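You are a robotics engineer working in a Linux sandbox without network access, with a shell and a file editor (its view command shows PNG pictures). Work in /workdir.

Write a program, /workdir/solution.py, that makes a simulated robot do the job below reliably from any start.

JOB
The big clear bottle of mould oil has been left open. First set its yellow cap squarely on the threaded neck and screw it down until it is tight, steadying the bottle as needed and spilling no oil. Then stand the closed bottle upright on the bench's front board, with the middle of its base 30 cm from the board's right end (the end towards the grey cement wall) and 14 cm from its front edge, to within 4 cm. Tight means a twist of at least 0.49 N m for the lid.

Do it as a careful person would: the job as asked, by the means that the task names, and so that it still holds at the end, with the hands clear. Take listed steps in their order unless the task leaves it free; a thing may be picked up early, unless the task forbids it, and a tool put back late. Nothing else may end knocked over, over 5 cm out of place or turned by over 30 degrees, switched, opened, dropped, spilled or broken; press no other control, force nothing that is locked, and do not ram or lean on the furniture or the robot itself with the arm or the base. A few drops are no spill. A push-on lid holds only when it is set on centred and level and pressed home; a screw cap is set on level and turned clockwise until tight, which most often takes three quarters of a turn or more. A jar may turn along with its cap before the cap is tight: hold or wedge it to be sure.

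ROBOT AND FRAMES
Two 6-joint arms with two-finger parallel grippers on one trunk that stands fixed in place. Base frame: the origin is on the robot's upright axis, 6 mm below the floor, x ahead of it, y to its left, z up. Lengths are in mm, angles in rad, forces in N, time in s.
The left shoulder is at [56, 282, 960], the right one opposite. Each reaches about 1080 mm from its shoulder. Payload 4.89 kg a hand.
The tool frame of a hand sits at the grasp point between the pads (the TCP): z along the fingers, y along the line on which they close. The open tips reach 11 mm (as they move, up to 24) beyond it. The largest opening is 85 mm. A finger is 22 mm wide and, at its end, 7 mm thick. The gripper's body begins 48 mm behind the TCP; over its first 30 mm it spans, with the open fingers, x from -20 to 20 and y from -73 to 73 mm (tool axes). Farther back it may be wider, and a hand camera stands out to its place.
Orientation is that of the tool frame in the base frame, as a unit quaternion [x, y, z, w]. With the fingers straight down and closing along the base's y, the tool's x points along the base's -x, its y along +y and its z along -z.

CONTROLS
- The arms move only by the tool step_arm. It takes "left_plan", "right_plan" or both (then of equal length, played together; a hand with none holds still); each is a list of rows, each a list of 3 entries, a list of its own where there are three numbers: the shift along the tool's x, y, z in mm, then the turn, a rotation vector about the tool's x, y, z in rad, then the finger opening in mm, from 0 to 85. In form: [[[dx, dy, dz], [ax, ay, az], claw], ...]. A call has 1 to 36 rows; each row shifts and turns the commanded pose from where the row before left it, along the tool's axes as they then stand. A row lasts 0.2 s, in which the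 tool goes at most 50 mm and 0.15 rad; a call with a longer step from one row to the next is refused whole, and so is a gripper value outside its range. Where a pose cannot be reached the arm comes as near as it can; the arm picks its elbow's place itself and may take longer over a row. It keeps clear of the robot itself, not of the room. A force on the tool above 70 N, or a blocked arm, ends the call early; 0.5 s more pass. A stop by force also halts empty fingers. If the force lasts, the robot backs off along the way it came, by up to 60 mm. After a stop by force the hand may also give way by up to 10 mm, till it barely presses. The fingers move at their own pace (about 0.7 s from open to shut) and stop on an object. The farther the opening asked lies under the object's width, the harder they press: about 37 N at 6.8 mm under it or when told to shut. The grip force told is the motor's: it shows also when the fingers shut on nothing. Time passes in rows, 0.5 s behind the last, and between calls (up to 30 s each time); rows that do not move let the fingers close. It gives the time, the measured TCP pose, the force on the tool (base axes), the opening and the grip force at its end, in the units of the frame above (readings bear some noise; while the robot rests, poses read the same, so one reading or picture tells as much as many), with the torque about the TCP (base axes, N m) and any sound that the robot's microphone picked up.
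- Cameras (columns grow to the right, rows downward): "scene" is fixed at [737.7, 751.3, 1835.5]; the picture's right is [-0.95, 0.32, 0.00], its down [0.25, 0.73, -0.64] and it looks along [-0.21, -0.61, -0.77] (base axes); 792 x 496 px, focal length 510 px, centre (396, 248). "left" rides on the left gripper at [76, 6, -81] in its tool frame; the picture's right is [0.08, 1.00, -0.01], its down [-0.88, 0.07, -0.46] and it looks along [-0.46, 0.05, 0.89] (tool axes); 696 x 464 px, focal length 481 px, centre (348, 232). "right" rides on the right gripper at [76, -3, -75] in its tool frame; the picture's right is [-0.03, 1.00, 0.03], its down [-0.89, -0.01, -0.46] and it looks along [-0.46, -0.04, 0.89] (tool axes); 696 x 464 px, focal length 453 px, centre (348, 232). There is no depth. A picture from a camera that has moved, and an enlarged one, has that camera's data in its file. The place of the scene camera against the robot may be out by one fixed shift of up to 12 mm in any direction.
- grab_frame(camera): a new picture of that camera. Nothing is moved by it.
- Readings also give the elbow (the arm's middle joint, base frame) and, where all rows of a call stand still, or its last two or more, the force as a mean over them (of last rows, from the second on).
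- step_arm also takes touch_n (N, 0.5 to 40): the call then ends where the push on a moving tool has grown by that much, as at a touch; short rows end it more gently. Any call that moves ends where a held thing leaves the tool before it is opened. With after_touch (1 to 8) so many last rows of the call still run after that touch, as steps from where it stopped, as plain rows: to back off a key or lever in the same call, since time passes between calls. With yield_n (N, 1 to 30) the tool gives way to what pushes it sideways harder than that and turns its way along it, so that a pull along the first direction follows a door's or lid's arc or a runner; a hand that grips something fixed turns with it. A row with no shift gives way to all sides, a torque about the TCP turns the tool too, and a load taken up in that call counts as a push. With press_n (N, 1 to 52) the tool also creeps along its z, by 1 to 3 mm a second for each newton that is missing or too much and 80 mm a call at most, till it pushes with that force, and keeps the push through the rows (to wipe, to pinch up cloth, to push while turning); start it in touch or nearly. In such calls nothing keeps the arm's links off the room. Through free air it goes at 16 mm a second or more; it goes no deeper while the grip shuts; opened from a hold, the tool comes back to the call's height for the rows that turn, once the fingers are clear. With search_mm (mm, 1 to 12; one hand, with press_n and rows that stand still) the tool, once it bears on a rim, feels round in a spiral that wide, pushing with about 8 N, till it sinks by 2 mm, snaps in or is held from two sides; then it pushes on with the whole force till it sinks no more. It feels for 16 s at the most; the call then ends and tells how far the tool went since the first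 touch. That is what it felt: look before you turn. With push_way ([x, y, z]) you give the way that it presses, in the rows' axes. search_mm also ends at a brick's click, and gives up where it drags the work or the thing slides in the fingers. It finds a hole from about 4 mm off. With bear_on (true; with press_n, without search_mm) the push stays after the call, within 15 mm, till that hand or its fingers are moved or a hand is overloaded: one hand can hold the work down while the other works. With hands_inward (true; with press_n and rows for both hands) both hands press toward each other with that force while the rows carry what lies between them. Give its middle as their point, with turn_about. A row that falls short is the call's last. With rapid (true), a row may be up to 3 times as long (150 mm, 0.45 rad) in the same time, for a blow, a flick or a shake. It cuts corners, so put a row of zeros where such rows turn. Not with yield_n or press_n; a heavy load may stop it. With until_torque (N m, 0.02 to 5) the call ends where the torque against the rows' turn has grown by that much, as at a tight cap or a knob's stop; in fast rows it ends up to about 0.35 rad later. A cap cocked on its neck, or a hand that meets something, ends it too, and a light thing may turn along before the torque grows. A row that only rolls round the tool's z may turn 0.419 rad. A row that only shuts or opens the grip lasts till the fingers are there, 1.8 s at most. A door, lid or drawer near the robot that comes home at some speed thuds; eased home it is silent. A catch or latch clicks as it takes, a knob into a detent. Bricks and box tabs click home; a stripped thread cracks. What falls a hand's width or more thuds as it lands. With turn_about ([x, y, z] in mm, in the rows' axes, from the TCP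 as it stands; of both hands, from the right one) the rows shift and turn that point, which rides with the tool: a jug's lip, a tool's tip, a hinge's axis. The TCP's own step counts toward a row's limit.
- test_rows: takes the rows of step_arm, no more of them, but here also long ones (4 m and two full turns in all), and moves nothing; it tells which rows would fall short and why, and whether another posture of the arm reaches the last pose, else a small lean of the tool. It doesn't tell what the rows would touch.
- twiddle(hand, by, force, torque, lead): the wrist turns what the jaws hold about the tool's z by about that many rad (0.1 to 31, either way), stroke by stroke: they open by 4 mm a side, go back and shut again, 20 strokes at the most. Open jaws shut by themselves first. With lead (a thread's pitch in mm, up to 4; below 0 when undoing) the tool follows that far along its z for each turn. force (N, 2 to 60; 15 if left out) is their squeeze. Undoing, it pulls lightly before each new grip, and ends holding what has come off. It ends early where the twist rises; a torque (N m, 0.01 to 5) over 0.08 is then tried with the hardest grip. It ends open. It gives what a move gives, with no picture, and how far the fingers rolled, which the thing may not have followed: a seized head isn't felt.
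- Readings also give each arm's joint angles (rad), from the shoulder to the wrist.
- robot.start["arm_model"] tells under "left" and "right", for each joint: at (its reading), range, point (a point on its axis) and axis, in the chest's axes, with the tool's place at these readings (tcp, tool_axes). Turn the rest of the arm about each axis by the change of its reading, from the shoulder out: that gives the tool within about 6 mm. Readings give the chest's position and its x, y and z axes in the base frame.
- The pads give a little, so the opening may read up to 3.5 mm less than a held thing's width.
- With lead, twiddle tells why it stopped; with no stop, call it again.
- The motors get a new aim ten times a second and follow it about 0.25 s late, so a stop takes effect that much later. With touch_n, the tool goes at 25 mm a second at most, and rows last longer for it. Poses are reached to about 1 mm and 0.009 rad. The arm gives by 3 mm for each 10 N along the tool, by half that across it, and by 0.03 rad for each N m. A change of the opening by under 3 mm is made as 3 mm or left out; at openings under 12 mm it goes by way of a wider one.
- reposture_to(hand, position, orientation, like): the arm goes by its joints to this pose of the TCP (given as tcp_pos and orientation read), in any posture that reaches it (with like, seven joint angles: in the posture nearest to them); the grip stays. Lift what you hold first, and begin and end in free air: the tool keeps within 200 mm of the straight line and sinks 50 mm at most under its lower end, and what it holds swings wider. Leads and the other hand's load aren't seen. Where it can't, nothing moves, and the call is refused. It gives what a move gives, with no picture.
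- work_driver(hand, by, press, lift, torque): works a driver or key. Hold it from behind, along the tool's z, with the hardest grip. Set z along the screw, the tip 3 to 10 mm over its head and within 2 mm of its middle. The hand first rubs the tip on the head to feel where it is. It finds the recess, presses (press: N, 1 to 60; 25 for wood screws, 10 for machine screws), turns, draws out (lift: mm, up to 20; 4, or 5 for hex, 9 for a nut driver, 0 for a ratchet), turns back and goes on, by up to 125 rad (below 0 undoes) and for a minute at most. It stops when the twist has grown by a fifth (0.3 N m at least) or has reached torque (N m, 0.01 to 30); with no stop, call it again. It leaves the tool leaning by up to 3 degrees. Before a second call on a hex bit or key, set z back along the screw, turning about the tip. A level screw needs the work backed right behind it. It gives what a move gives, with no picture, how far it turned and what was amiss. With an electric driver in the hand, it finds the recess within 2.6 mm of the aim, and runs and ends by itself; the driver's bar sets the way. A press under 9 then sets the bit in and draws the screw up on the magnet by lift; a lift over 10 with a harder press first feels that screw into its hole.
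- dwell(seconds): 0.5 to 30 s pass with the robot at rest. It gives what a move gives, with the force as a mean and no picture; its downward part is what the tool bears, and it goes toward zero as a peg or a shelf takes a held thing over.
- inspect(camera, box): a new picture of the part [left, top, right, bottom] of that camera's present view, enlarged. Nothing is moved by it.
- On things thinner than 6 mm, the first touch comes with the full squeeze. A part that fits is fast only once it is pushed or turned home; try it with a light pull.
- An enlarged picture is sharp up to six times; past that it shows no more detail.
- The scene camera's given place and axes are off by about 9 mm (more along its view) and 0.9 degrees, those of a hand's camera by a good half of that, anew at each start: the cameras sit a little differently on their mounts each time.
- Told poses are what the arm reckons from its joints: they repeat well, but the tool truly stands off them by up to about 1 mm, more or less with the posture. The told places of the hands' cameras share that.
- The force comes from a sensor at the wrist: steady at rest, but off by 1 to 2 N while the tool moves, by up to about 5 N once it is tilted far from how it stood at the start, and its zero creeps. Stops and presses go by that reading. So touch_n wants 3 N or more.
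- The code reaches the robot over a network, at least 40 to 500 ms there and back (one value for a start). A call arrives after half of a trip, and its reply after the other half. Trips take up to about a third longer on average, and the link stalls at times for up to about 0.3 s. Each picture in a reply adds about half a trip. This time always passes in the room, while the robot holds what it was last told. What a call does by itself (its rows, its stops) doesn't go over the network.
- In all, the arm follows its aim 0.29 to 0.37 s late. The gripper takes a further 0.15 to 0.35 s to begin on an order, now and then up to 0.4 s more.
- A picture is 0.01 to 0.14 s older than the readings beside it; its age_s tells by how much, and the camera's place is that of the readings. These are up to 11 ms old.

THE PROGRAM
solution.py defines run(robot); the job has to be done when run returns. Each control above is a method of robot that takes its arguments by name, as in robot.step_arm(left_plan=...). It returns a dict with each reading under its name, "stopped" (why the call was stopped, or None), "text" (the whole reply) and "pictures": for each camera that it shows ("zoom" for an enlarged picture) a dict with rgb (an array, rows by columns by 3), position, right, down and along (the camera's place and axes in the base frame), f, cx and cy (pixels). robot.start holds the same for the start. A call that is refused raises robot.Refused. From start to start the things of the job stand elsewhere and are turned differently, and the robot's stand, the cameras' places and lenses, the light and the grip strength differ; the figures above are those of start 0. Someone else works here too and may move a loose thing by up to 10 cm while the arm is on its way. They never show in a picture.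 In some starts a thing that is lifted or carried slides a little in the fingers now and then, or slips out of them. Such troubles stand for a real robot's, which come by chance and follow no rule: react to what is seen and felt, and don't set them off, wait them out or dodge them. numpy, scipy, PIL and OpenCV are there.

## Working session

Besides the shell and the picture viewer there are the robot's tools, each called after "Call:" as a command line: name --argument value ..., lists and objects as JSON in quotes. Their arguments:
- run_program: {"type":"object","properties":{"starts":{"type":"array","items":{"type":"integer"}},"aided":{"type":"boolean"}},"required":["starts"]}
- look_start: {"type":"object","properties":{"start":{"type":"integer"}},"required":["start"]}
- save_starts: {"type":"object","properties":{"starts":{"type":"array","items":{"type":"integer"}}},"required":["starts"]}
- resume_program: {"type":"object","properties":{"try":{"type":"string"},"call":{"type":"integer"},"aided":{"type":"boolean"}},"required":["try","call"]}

Start 0 reads:
clock: 0.0
left_tcp_pos: [385.5, 276.5, 1317.8]
left_orientation: [0.0, 1.0, 0.0, 0.0]
left_ft_force: [0.0, 0.0, 0.0]
left_ft_torque: [0.0, 0.0, 0.0]
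left_grip_width: 85.2
left_finger_force: 0.1
left_joint angles: [0.028, -0.271, 0.0, 1.333, 1.063, 1.571, 0.028]
left_elbow: [-54.0, 416.0, 1370.1]
right_tcp_pos: [385.4, -41.2, 1237.9]
right_orientation: [-0.001, 1.0, 0.0, -0.001]
right_ft_force: [0.0, 0.0, 0.0]
right_ft_torque: [0.0, 0.0, 0.0]
right_grip_width: 85.2
right_finger_force: 0.0
right_joint angles: [0.588, 0.002, 0.0, 1.325, 1.325, 1.569, 0.586]
right_elbow: [56.9, -413.9, 1385.0]
chest position: [0.2, 0.1, 960.1]
chest axes: [[1.0, 0.0, 0.0], [0.0, 1.0, 0.0], [0.0, 0.0, 1.0]]
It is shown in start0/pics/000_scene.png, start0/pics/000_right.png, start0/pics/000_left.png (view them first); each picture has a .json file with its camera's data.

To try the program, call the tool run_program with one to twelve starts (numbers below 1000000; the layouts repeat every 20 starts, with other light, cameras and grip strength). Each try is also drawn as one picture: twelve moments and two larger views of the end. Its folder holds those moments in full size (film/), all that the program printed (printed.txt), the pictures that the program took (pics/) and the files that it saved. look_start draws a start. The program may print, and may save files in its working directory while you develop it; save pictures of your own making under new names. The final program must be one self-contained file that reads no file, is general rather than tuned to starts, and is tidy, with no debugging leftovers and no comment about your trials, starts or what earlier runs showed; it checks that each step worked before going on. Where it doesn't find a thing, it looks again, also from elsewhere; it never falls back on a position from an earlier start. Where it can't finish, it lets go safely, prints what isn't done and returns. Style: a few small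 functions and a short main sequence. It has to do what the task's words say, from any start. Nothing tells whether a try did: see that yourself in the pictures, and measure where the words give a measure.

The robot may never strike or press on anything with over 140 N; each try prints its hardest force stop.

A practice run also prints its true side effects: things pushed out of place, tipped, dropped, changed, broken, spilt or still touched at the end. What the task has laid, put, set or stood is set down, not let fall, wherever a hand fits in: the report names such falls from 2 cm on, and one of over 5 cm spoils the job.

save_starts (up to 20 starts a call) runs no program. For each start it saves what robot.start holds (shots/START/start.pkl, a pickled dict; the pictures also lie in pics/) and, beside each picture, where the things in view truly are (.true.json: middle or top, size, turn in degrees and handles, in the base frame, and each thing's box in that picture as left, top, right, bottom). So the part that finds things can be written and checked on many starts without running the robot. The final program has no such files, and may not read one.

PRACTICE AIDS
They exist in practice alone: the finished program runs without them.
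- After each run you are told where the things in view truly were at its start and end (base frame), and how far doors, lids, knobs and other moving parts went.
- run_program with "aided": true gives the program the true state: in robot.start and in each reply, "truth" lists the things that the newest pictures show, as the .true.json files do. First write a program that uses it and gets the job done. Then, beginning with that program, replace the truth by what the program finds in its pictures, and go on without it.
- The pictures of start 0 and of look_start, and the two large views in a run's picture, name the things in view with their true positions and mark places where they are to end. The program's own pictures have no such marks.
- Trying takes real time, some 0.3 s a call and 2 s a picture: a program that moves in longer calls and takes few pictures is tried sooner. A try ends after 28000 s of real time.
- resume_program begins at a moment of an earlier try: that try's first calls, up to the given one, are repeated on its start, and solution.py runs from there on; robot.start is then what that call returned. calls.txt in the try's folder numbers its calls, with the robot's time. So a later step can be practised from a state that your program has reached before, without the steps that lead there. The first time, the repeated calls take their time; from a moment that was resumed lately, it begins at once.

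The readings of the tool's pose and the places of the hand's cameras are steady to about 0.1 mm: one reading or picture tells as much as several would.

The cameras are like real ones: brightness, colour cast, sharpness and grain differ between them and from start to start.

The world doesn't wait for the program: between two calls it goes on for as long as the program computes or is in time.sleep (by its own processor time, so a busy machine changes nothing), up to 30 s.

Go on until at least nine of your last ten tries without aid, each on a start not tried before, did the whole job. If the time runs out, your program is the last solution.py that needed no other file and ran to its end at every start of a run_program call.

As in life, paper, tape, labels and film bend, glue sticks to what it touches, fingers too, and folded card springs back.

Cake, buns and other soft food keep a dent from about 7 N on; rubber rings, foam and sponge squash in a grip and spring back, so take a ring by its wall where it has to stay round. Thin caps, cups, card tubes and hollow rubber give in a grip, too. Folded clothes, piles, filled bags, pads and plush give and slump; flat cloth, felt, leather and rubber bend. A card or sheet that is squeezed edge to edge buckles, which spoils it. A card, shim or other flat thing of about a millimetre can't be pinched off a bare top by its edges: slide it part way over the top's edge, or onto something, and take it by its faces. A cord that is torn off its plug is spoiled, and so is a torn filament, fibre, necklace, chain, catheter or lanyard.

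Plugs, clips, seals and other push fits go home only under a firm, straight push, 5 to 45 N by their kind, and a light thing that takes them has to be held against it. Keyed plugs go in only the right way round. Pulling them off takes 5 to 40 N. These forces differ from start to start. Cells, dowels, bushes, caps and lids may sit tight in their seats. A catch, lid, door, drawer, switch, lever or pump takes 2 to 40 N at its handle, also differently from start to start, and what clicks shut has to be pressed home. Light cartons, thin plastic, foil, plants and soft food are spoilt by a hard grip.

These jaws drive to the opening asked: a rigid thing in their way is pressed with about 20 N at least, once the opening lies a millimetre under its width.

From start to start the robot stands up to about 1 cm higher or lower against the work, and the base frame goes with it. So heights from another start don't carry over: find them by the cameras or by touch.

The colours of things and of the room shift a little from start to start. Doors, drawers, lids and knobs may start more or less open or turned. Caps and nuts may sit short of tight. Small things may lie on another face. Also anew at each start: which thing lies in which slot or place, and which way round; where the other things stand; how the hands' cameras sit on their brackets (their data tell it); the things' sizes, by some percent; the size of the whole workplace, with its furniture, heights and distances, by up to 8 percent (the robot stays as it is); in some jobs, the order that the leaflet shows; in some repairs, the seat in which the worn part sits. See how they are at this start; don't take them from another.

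```bash
cd /workdir; ls -laR . | head -50; cat start0/pics/*.json; nproc; free -g; python3 -V; pip list 2>/dev/null
```

```text
.:
total 16
drwxr-xr-x  4 agent agent 4096 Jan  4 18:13 .
drwxr-xr-x 22 root  root  4096 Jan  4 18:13 ..
drwxr-xr-x  2 agent agent 4096 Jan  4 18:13 pics
drwxr-xr-x  3 agent agent 4096 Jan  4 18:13 start0

./pics:
total 8
drwxr-xr-x 2 agent agent 4096 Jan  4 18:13 .
drwxr-xr-x 4 agent agent 4096 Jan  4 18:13 ..

./start0:
total 12
drwxr-xr-x 3 agent agent 4096 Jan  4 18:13 .
drwxr-xr-x 4 agent agent 4096 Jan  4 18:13 ..
drwxr-xr-x 2 agent agent 4096 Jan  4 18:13 pics

./start0/pics:
total 1332
drwxr-xr-x 2 agent agent   4096 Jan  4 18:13 .
drwxr-xr-x 3 agent agent   4096 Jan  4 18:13 ..
-rw-r--r-- 1 agent agent    195 Jan  1  1970 000_left.json
-rw-r--r-- 1 agent agent 436572 Jan  1  1970 000_left.png
-rw-r--r-- 1 agent agent    198 Jan  1  1970 000_right.json
-rw-r--r-- 1 agent agent 373356 Jan  1  1970 000_right.png
-rw-r--r-- 1 agent agent    193 Jan  1  1970 000_scene.json
-rw-r--r-- 1 agent agent 526887 Jan  1  1970 000_scene.png
{"position": [308.2, 283.7, 1398.8], "right": [-0.0833, 0.9965, 0.009], "down": [0.8834, 0.0697, 0.4634], "along": [0.4611, 0.0465, -0.8861], "f": 481.3, "cx": 348.0, "cy": 232.0, "age_s": 0.046}{"position": [309.4, -43.7, 1312.4], "right": [0.0235, 0.9992, -0.0305], "down": [0.8883, -0.0069, 0.4592], "along": [0.4587, -0.0379, -0.8878], "f": 452.9, "cx": 348.0, "cy": 232.0, "age_s": 0.031}{"position": [737.7, 751.3, 1835.5], "right": [-0.9467, 0.3222, 0.0], "down": [0.2478, 0.728, -0.6392], "along": [-0.206, -0.6051, -0.7691], "f": 509.5, "cx": 396.0, "cy": 248.0, "age_s": 0.11}2
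               total        used        free      shared  buff/cache   available
Mem:               3           0           3           0           0           3
Swap:              0           0           0
Python 3.13.15
```

View /workdir/start0/pics/000_scene.png

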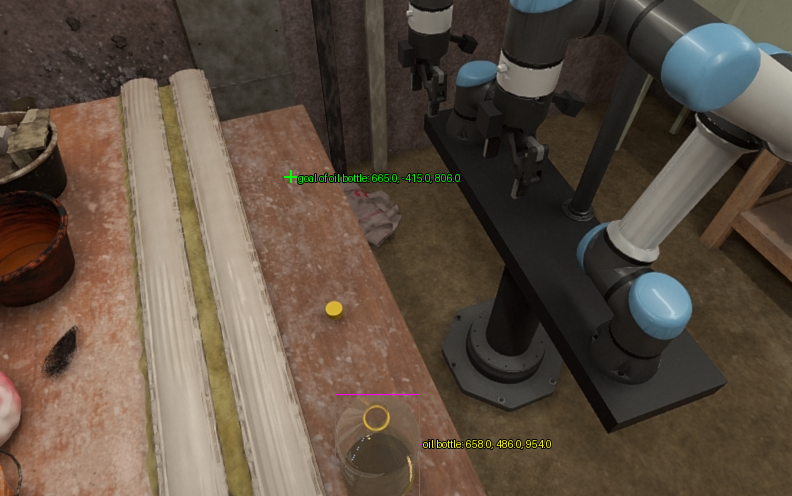

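View /workdir/start0/pics/000_right.png

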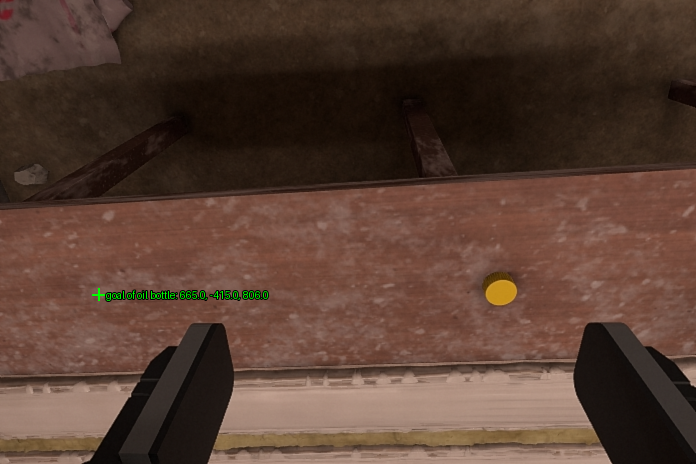

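View /workdir/start0/pics/000_left.png

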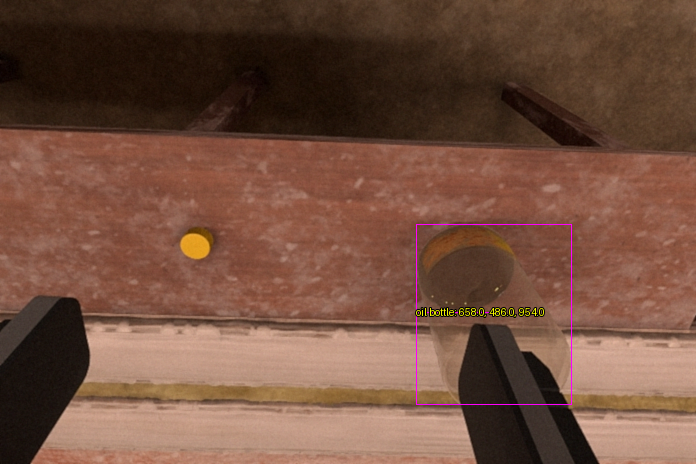

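Call:
save_starts --starts '[0,1,2,3,4,5,6,7,8,9,10,11,12,13,14,15,16,17,18,19]'

```text
shots/0: start.pkl, pics/000_scene.true.json, pics/000_right.true.json, pics/000_left.true.json
shots/1: start.pkl, pics/000_scene.true.json, pics/000_right.true.json, pics/000_left.true.json
shots/2: start.pkl, pics/000_scene.true.json, pics/000_right.true.json, pics/000_left.true.json
shots/3: start.pkl, pics/000_scene.true.json, pics/000_right.true.json, pics/000_left.true.json
shots/4: start.pkl, pics/000_scene.true.json, pics/000_right.true.json, pics/000_left.true.json
shots/5: start.pkl, pics/000_scene.true.json, pics/000_right.true.json, pics/000_left.true.json
shots/6: start.pkl, pics/000_scene.true.json, pics/000_right.true.json, pics/000_left.true.json
shots/7: start.pkl, pics/000_scene.true.json, pics/000_right.true.json, pics/000_left.true.json
shots/8: start.pkl, pics/000_scene.true.json, pics/000_right.true.json, pics/000_left.true.json
shots/9: start.pkl, pics/000_scene.true.json, pics/000_right.true.json, pics/000_left.true.json
shots/10: start.pkl, pics/000_scene.true.json, pics/000_right.true.json, pics/000_left.true.json
shots/11: start.pkl, pics/000_scene.true.json, pics/000_right.true.json, pics/000_left.true.json
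shots/12: start.pkl, pics/000_scene.true.json, pics/000_right.true.json, pics/000_left.true.json
shots/13: start.pkl, pics/000_scene.true.json, pics/000_right.true.json, pics/000_left.true.json
shots/14: start.pkl, pics/000_scene.true.json, pics/000_right.true.json, pics/000_left.true.json
shots/15: start.pkl, pics/000_scene.true.json, pics/000_right.true.json, pics/000_left.true.json
shots/16: start.pkl, pics/000_scene.true.json, pics/000_right.true.json, pics/000_left.true.json
shots/17: start.pkl, pics/000_scene.true.json, pics/000_right.true.json, pics/000_left.true.json
shots/18: start.pkl, pics/000_scene.true.json, pics/000_right.true.json, pics/000_left.true.json
shots/19: start.pkl, pics/000_scene.true.json, pics/000_right.true.json, pics/000_left.true.json
```

```bash
cd /workdir; ls -R shots/0; for f in shots/0/pics/*.true.json; do echo $f; cat $f; echo; done; python3 -c "
import pickle,pprint
d=pickle.load(open('shots/0/start.pkl','rb'))
for k,v in d.items():
    if k=='pictures':
        for c,p in v.items(): print(c,{a:(b if a!='rgb' else b.shape) for a,b in p.items()})
    else: print(k,':',v)
"; for i in $(seq 0 19); do echo $i; cat shots/$i/pics/000_scene.true.json; echo; done; python3 -c "
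import cv2,scipy,numpy;print(cv2.__version__,scipy.__version__,numpy.__version__)
import matplotlib"
```

```text
shots/0:
pics
start.pkl

shots/0/pics:
000_left.json
000_left.png
000_left.true.json
000_right.json
000_right.png
000_right.true.json
000_scene.json
000_scene.png
000_scene.true.json
shots/0/pics/000_left.true.json
{"time_s": 0.0, "things": [{"name": "oil bottle", "centre": [658.0, 486.0, 954.0], "size": [135.0, 135.0, 295.0], "yaw": -85.0, "tilt": 0, "foot_top_z": [806.0, 1102.0], "box": [416, 224, 571, 404]}, {"name": "right of the front board", "top": [666.0, -445.0, 806.0], "size": [400.0, 240.0], "yaw": -88.0}]}
shots/0/pics/000_right.true.json
{"time_s": 0.0, "things": [{"name": "oil bottle", "centre": [658.0, 486.0, 954.0], "size": [135.0, 135.0, 295.0], "yaw": -85.0, "tilt": 0, "foot_top_z": [806.0, 1102.0]}, {"name": "right of the front board", "top": [666.0, -445.0, 806.0], "size": [400.0, 240.0], "yaw": -88.0}]}
shots/0/pics/000_scene.true.json
{"time_s": 0.0, "things": [{"name": "oil bottle", "centre": [658.0, 486.0, 954.0], "size": [135.0, 135.0, 295.0], "yaw": -85.0, "tilt": 0, "foot_top_z": [806.0, 1102.0], "box": [335, 394, 419, 496]}, {"name": "right of the front board", "top": [666.0, -445.0, 806.0], "size": [400.0, 240.0], "yaw": -88.0}]}
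stopped : None
text : clock: 0.0
left_tcp_pos: [385.5, 276.5, 1317.8]
left_orientation: [0.0, 1.0, 0.0, 0.0]
left_ft_force: [0.0, 0.0, 0.0]
left_ft_torque: [0.0, 0.0, 0.0]
left_grip_width: 85.2
left_finger_force: 0.1
left_joint angles: [0.028, -0.271, 0.0, 1.333, 1.063, 1.571, 0.028]
left_elbow: [-54.0, 416.0, 1370.1]
right_tcp_pos: [385.4, -41.2, 1237.9]
right_orientation: [-0.001, 1.0, 0.0, -0.001]
right_ft_force: [0.0, 0.0, 0.0]
right_ft_torque: [0.0, 0.0, 0.0]
right_grip_width: 85.2
right_finger_force: 0.0
right_joint angles: [0.588, 0.002, 0.0, 1.325, 1.325, 1.569, 0.586]
right_elbow: [56.9, -413.9, 1385.0]
chest position: [0.2, 0.1, 960.1]
chest axes: [[1.0, 0.0, 0.0], [0.0, 1.0, 0.0], [0.0, 0.0, 1.0]]
clock : 0.0
left_tcp_pos : [385.5, 276.5, 1317.8]
left_orientation : [0.0, 1.0, 0.0, 0.0]
left_ft_force : [0.0, 0.0, 0.0]
left_ft_torque : [0.0, 0.0, 0.0]
left_grip_width : 85.2
left_finger_force : 0.1
left_joint angles : [0.028, -0.271, 0.0, 1.333, 1.063, 1.571, 0.028]
left_elbow : [-54.0, 416.0, 1370.1]
right_tcp_pos : [385.4, -41.2, 1237.9]
right_orientation : [-0.001, 1.0, 0.0, -0.001]
right_ft_force : [0.0, 0.0, 0.0]
right_ft_torque : [0.0, 0.0, 0.0]
right_grip_width : 85.2
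right_finger_force : 0.0
right_joint angles : [0.588, 0.002, 0.0, 1.325, 1.325, 1.569, 0.586]
right_elbow : [56.9, -413.9, 1385.0]
chest position : [0.2, 0.1, 960.1]
chest axes : [[1.0, 0.0, 0.0], [0.0, 1.0, 0.0], [0.0, 0.0, 1.0]]
scene {'position': array([ 737.7,  751.3, 1835.5]), 'right': array([-0.9467,  0.3222,  0.    ]), 'down': array([ 0.2478,  0.728 , -0.6392]), 'along': array([-0.206 , -0.6051, -0.7691]), 'f': 509.5, 'cx': 396.0, 'cy': 248.0, 'age_s': 0.11, 'rgb': (496, 792, 3)}
right {'position': array([ 309.4,  -43.7, 1312.4]), 'right': array([ 0.0235,  0.9992, -0.0305]), 'down': array([ 0.8883, -0.0069,  0.4592]), 'along': array([ 0.4587, -0.0379, -0.8878]), 'f': 452.9, 'cx': 348.0, 'cy': 232.0, 'age_s': 0.031, 'rgb': (464, 696, 3)}
left {'position': array([ 308.2,  283.7, 1398.8]), 'right': array([-0.0833,  0.9965,  0.009 ]), 'down': array([0.8834, 0.0697, 0.4634]), 'along': array([ 0.4611,  0.0465, -0.8861]), 'f': 481.3, 'cx': 348.0, 'cy': 232.0, 'age_s': 0.046, 'rgb': (464, 696, 3)}
arm_model : {'left': {'at': [0.02827, -0.27018, 0.0, 1.33361, 1.06325, 1.57045, 0.02862], 'range': [[-2.96706, 2.96706], [-1.65806, 1.95477], [0.0, 0.0], [0.03491, 2.86234], [-1.15192, 4.76475], [-2.96706, 2.96706], [-3.05433, 3.05433]], 'point': [[60.0, 420.0, 0.0], [56.1, 282.1, 0.0], [56.1, 282.1, 0.0], [-53.5, 416.2, 409.6], [289.0, 406.5, 600.0], [285.4, 279.6, 600.0], [385.3, 276.7, 500.0]], 'axis': [[0.0, 0.0, -1.0], [0.0283, 0.9996, 0.0], [0.0, 0.0, 0.0], [0.0283, 0.9996, 0.0], [-0.0283, -0.9996, 0.0], [0.9996, -0.0283, -0.0003], [0.0003, 0.0004, 1.0]], 'slides': [False, False, False, False, False, False, False], 'tcp': [385.3, 276.6, 357.9], 'tool_axes': [[-1.0, -0.0004, 0.0003], [-0.0004, 1.0, -0.0004], [-0.0003, -0.0004, -1.0]]}, 'right': {'at': [0.5887, 0.00175, 0.0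, 1.32453, 1.32523, 1.5694, 0.58661], 'range': [[-2.96706, 2.96706], [-1.65806, 1.95477], [0.0, 0.0], [0.03491, 2.86234], [-1.15192, 4.76475], [-2.96706, 2.96706], [-3.05433, 3.05433]], 'point': [[60.0, -420.0, 0.0], [-16.6, -305.2, 0.0], [-16.6, -305.2, 0.0], [56.7, -413.8, 425.0], [373.0, -202.6, 519.9], [302.5, -97.0, 519.9], [385.5, -41.4, 419.8]], 'axis': [[0.0, 0.0, 1.0], [-0.5553, 0.8317, 0.0], [0.0, 0.0, 0.0], [-0.5553, 0.8317, 0.0], [0.5553, -0.8317, 0.0], [-0.8317, -0.5553, 0.0011], [-0.0017, 0.0006, -1.0]], 'slides': [False, False, False, False, False, False, False], 'tcp': [385.3, -41.3, 277.8], 'tool_axes': [[-1.0, -0.0021, 0.0017], [-0.0021, 1.0, 0.0006], [-0.0017, 0.0006, -1.0]]}}
0
{"time_s": 0.0, "things": [{"name": "oil bottle", "centre": [658.0, 486.0, 954.0], "size": [135.0, 135.0, 295.0], "yaw": -85.0, "tilt": 0, "foot_top_z": [806.0, 1102.0], "box": [335, 394, 419, 496]}, {"name": "right of the front board", "top": [666.0, -445.0, 806.0], "size": [400.0, 240.0], "yaw": -88.0}]}
1
{"time_s": 0.0, "things": [{"name": "oil bottle", "centre": [592.0, 595.0, 959.0], "size": [137.0, 137.0, 301.0], "yaw": -174.0, "tilt": 0, "foot_top_z": [809.0, 1109.0], "box": [489, 115, 533, 188]}, {"name": "right of the front board", "top": [647.0, -399.0, 809.0], "size": [408.0, 245.0], "yaw": -86.0}]}
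2
{"time_s": 0.0, "things": [{"name": "oil bottle", "centre": [598.0, 549.0, 939.0], "size": [133.0, 133.0, 292.0], "yaw": -64.0, "tilt": 0, "foot_top_z": [793.0, 1085.0], "box": [582, 378, 697, 496]}, {"name": "right of the front board", "top": [680.0, -407.0, 793.0], "size": [400.0, 240.0], "yaw": -89.0}]}
3
{"time_s": 0.0, "things": [{"name": "oil bottle", "centre": [689.0, 474.0, 943.0], "size": [140.0, 140.0, 306.0], "yaw": 11.0, "tilt": 0, "foot_top_z": [790.0, 1096.0], "box": [542, 151, 611, 252]}, {"name": "right of the front board", "top": [591.0, -470.0, 790.0], "size": [400.0, 240.0], "yaw": -96.0}]}
4
{"time_s": 0.0, "things": [{"name": "oil bottle", "centre": [676.0, 410.0, 921.0], "size": [136.0, 136.0, 298.0], "yaw": 138.0, "tilt": 0, "foot_top_z": [772.0, 1070.0], "box": [486, 440, 599, 496]}, {"name": "right of the front board", "top": [603.0, -424.0, 772.0], "size": [390.0, 234.0], "yaw": -93.0}]}
5
{"time_s": 0.0, "things": [{"name": "oil bottle", "centre": [652.0, 428.0, 937.0], "size": [132.0, 132.0, 290.0], "yaw": -119.0, "tilt": 0, "foot_top_z": [792.0, 1082.0], "box": [559, 153, 635, 259]}, {"name": "right of the front board", "top": [587.0, -511.0, 792.0], "size": [400.0, 240.0], "yaw": -96.0}, {"name": "lid", "centre": [635.0, 41.0, 802.0], "size": [38.0, 38.0, 20.0], "yaw": -99.0, "tilt": 0, "foot_top_z": [792.0, 812.0], "box": [450, 278, 466, 295]}]}
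6
{"time_s": 0.0, "things": [{"name": "oil bottle", "centre": [662.0, 469.0, 926.0], "size": [129.0, 129.0, 283.0], "yaw": -117.0, "tilt": 0, "foot_top_z": [785.0, 1068.0], "box": [457, 437, 569, 496]}, {"name": "right of the front board", "top": [676.0, -361.0, 785.0], "size": [389.0, 234.0], "yaw": -87.0}]}
7
{"time_s": 0.0, "things": [{"name": "oil bottle", "centre": [557.0, 563.0, 943.0], "size": [139.0, 139.0, 304.0], "yaw": 122.0, "tilt": 0, "foot_top_z": [791.0, 1095.0], "box": [492, 419, 600, 496]}, {"name": "right of the front board", "top": [658.0, -344.0, 791.0], "size": [400.0, 240.0], "yaw": -84.0}]}
8
{"time_s": 0.0, "things": [{"name": "oil bottle", "centre": [633.0, 377.0, 962.0], "size": [140.0, 140.0, 306.0], "yaw": 69.0, "tilt": 0, "foot_top_z": [809.0, 1115.0], "box": [270, 389, 389, 496]}, {"name": "right of the front board", "top": [662.0, -479.0, 809.0], "size": [400.0, 240.0], "yaw": -90.0}]}
9
{"time_s": 0.0, "things": [{"name": "oil bottle", "centre": [718.0, 483.0, 926.0], "size": [136.0, 136.0, 298.0], "yaw": 178.0, "tilt": 0, "foot_top_z": [777.0, 1075.0], "box": [553, 380, 677, 496]}, {"name": "right of the front board", "top": [656.0, -478.0, 777.0], "size": [389.0, 234.0], "yaw": -94.0}]}
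10
{"time_s": 0.0, "things": [{"name": "oil bottle", "centre": [649.0, 494.0, 945.0], "size": [138.0, 138.0, 303.0], "yaw": -63.0, "tilt": 0, "foot_top_z": [794.0, 1097.0], "box": [549, 151, 623, 266]}, {"name": "right of the front board", "top": [670.0, -388.0, 794.0], "size": [400.0, 240.0], "yaw": -88.0}]}
11
{"time_s": 0.0, "things": [{"name": "oil bottle", "centre": [724.0, 431.0, 957.0], "size": [138.0, 138.0, 303.0], "yaw": 63.0, "tilt": 0, "foot_top_z": [805.0, 1108.0], "box": [490, 120, 538, 192]}, {"name": "right of the front board", "top": [625.0, -539.0, 805.0], "size": [400.0, 240.0], "yaw": -97.0}]}
12
{"time_s": 0.0, "things": [{"name": "oil bottle", "centre": [623.0, 456.0, 950.0], "size": [132.0, 132.0, 290.0], "yaw": 42.0, "tilt": 0, "foot_top_z": [805.0, 1096.0], "box": [575, 346, 686, 480]}, {"name": "right of the front board", "top": [606.0, -428.0, 805.0], "size": [407.0, 244.0], "yaw": -89.0}]}
13
{"time_s": 0.0, "things": [{"name": "oil bottle", "centre": [530.0, 510.0, 922.0], "size": [133.0, 133.0, 292.0], "yaw": -5.0, "tilt": 0, "foot_top_z": [777.0, 1068.0], "box": [484, 107, 529, 188]}, {"name": "right of the front board", "top": [658.0, -396.0, 777.0], "size": [391.0, 234.0], "yaw": -85.0}]}
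14
{"time_s": 0.0, "things": [{"name": "oil bottle", "centre": [661.0, 452.0, 967.0], "size": [132.0, 132.0, 290.0], "yaw": 121.0, "tilt": 0, "foot_top_z": [822.0, 1112.0], "box": [477, 429, 581, 496]}, {"name": "right of the front board", "top": [573.0, -462.0, 822.0], "size": [408.0, 245.0], "yaw": -94.0}]}
15
{"time_s": 0.0, "things": [{"name": "oil bottle", "centre": [614.0, 496.0, 926.0], "size": [137.0, 137.0, 300.0], "yaw": -32.0, "tilt": 0, "foot_top_z": [776.0, 1076.0], "box": [428, 413, 519, 496]}, {"name": "right of the front board", "top": [685.0, -417.0, 776.0], "size": [392.0, 235.0], "yaw": -84.0}]}
16
{"time_s": 0.0, "things": [{"name": "oil bottle", "centre": [589.0, 622.0, 972.0], "size": [143.0, 143.0, 313.0], "yaw": 168.0, "tilt": 0, "foot_top_z": [815.0, 1129.0], "box": [497, 112, 548, 190]}, {"name": "right of the front board", "top": [650.0, -384.0, 815.0], "size": [410.0, 246.0], "yaw": -84.0}]}
17
{"time_s": 0.0, "things": [{"name": "oil bottle", "centre": [528.0, 489.0, 972.0], "size": [143.0, 143.0, 314.0], "yaw": -9.0, "tilt": 0, "foot_top_z": [815.0, 1129.0], "box": [527, 391, 653, 496]}, {"name": "right of the front board", "top": [706.0, -383.0, 815.0], "size": [410.0, 246.0], "yaw": -83.0}]}
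18
{"time_s": 0.0, "things": [{"name": "oil bottle", "centre": [554.0, 471.0, 929.0], "size": [136.0, 136.0, 299.0], "yaw": 39.0, "tilt": 0, "foot_top_z": [779.0, 1078.0], "box": [468, 121, 517, 195]}, {"name": "right of the front board", "top": [679.0, -367.0, 779.0], "size": [391.0, 235.0], "yaw": -85.0}]}
19
{"time_s": 0.0, "things": [{"name": "oil bottle", "centre": [541.0, 522.0, 924.0], "size": [137.0, 137.0, 300.0], "yaw": -65.0, "tilt": 0, "foot_top_z": [774.0, 1074.0], "box": [426, 116, 463, 186]}, {"name": "right of the front board", "top": [697.0, -368.0, 774.0], "size": [392.0, 235.0], "yaw": -85.0}]}
4.12.0 1.16.1 2.3.5Traceback (most recent call last):
  File "<string>", line 3, in <module>
    import matplotlib
ModuleNotFoundError: No module named 'matplotlib'
```

```bash
cd /workdir; mkdir -p dev; cat > dev/mont.py <<'E'
import cv2,sys,numpy as np
def mont(ims,cols,w,out,labels=None):
    L=[]
    for k,i in enumerate(ims):
        if isinstance(i,str): i=cv2.imread(i)
        h=int(i.shape[0]*w/i.shape[1]); i=cv2.resize(i,(w,h),interpolation=cv2.INTER_AREA if w<i.shape[1] else cv2.INTER_CUBIC)
        cv2.putText(i,str(labels[k] if labels else k),(4,16),0,.55,(0,255,0),1)
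        L.append(i)
    h=max(i.shape[0] for i in L)
    L=[np.pad(i,((0,h-i.shape[0]),(0,0),(0,0))) for i in L]
    while len(L)%cols: L.append(L[0]*0)
    cv2.imwrite(out,np.vstack([np.hstack(L[r:r+cols]) for r in range(0,len(L),cols)]))
if __name__=='__main__':
    mont(sys.argv[4:],int(sys.argv[2]),int(sys.argv[3]),sys.argv[1],[s.split('/')[-1] for s in sys.argv[4:]])
E
python3 -c "
import sys;sys.path.insert(0,'dev')
from mont import *
for c in ['scene','left','right']:
    mont([f'shots/{i}/pics/000_{c}.png' for i in range(20)],4,490,f'dev/m_{c}.png')
"
python3 -c "
import pickle,numpy as np
for i in range(20):
    d=pickle.load(open(f'shots/{i}/start.pkl','rb'))
    print(i,d['left_tcp_pos'],d['left_orientation'],d['right_tcp_pos'],d['right_orientation'],d['chest position'],d['pictures']['scene']['position'],[d['pictures'][c]['f'] for c in ('scene','left','right')])
"
```

```text
0 [385.5, 276.5, 1317.8] [0.0, 1.0, 0.0, 0.0] [385.4, -41.2, 1237.9] [-0.001, 1.0, 0.0, -0.001] [0.2, 0.1, 960.1] [ 737.7  751.3 1835.5] [509.5, 481.3, 452.9]
1 [343.5, 327.2, 1345.7] [0.001, 1.0, 0.0, -0.001] [388.1, -2.0, 1220.2] [0.0, 1.0, 0.0, 0.0] [0.0, 0.2, 960.0] [1019.6 -794.4 1727. ] [371.4, 381.8, 398.4]
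2 [440.8, 346.4, 1246.8] [0.0, 1.0, 0.0, 0.0] [383.7, -59.1, 1289.4] [0.0, 1.0, 0.0, 0.0] [0.1, 0.2, 959.9] [1245.7  426.2 1887.8] [611.1, 453.0, 427.7]
3 [410.9, 237.5, 1277.0] [0.0, 1.0, 0.0, 0.0] [373.3, -106.7, 1258.6] [0.001, 1.0, 0.001, -0.001] [-0.0, -0.0, 959.9] [1280.8 -558.5 1778.6] [469.3, 430.4, 434.2]
4 [478.8, 291.2, 1253.1] [0.0, 1.0, 0.0, 0.0] [373.6, -104.0, 1293.4] [0.0, 1.0, 0.0, 0.0] [0.2, 0.1, 960.1] [1177.5  526.6 1711.5] [681.4, 388.2, 426.0]
5 [395.7, 261.8, 1274.1] [-0.001, 1.0, 0.0, 0.0] [469.4, -67.4, 1193.3] [0.0, 1.0, 0.0, 0.0] [-0.1, -0.1, 960.1] [1264.6 -428.  1864.8] [512.5, 474.1, 409.0]
6 [455.6, 325.8, 1204.4] [0.002, 1.0, 0.0, 0.001] [387.4, -23.1, 1222.8] [0.0, 1.0, 0.0, 0.0] [0.1, -0.0, 960.0] [1036.   698.9 1722.5] [681.4, 432.8, 406.6]
7 [456.7, 411.7, 1258.8] [0.0, 1.0, 0.0, 0.0] [387.1, 25.4, 1205.9] [0.0, 1.0, 0.0, 0.0] [0.2, 0.0, 960.1] [ 896.1  592.  1977.6] [613.6, 454.2, 449.8]
8 [469.0, 307.0, 1255.8] [0.001, 1.0, 0.0, 0.0] [374.0, -104.3, 1268.4] [0.001, 1.0, 0.0, 0.0] [-0.1, 0.1, 960.0] [ 639.6  820.9 1666.9] [615.3, 472.6, 405.4]
9 [377.3, 286.5, 1294.5] [0.001, 1.0, 0.0, -0.002] [382.6, -61.6, 1279.5] [0.0, 1.0, 0.0, 0.0] [-0.0, -0.0, 960.0] [1352.   569.8 1601.5] [658.6, 395.5, 433.4]
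10 [521.8, 528.6, 1227.5] [-0.001, 1.0, 0.0, 0.0] [386.0, -40.9, 1240.0] [0.0, 1.0, 0.0, 0.0] [-0.1, 0.1, 960.1] [1406.  -330.2 1723.3] [501.4, 387.6, 391.1]
11 [350.7, 166.2, 1332.1] [0.0, 1.0, 0.0, 0.0] [371.2, -115.2, 1275.3] [0.0, 1.0, 0.0, 0.0] [0.2, -0.1, 959.9] [ 884.4 -717.9 1999. ] [366.9, 469.3, 382.2]
12 [370.8, 295.7, 1334.7] [0.0, 1.0, 0.001, 0.002] [465.2, -92.8, 1206.5] [0.0, 1.0, 0.001, 0.001] [-0.1, 0.1, 960.0] [1252.6  255.5 1857.8] [617.3, 462.4, 383.5]
13 [408.0, 383.9, 1304.8] [0.0, 1.0, 0.0, 0.0] [387.1, -32.9, 1228.0] [0.0, 1.0, 0.0, 0.0] [0.1, 0.0, 960.0] [1091.7 -743.9 1664.4] [385.0, 473.8, 462.7]
14 [479.6, 290.0, 1255.0] [0.0, 1.0, 0.0, 0.0] [378.2, -85.5, 1223.1] [0.0, 1.0, 0.0, 0.0] [0.1, -0.0, 960.0] [1026.8  490.4 1933.9] [613.6, 416.0, 412.4]
15 [468.6, 307.6, 1248.6] [0.0, 1.0, 0.0, 0.0] [387.3, -23.9, 1187.3] [0.0, 1.0, 0.0, 0.0] [0.3, -0.0, 959.9] [ 831.5  667.1 1893.6] [545.1, 469.1, 437.2]
16 [342.3, 328.8, 1326.0] [0.001, 1.0, 0.001, 0.001] [387.7, -10.4, 1260.2] [0.0, 1.0, 0.0, 0.0] [0.0, 0.2, 960.1] [ 983.9 -560.2 1976.9] [371.5, 382.5, 395.1]
17 [355.3, 314.1, 1315.8] [0.0, 1.0, 0.0, -0.001] [387.4, 5.0, 1266.5] [0.0, 1.0, 0.0, 0.0] [-0.0, -0.2, 960.1] [1087.9  626.6 1846.5] [672.3, 386.7, 463.9]
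18 [438.0, 349.4, 1283.2] [0.002, 1.0, 0.0, 0.0] [387.9, -12.2, 1218.2] [0.0, 1.0, 0.001, 0.0] [0.0, -0.1, 960.0] [ 935.5 -518.9 1936.9] [373.2, 448.0, 412.9]
19 [392.0, 400.8, 1253.7] [0.0, 1.0, 0.0, 0.001] [385.9, -43.5, 1270.3] [0.0, 1.0, 0.0, 0.0] [0.2, -0.0, 960.0] [ 731.6 -769.  1819.6] [354.0, 479.5, 423.2]
```

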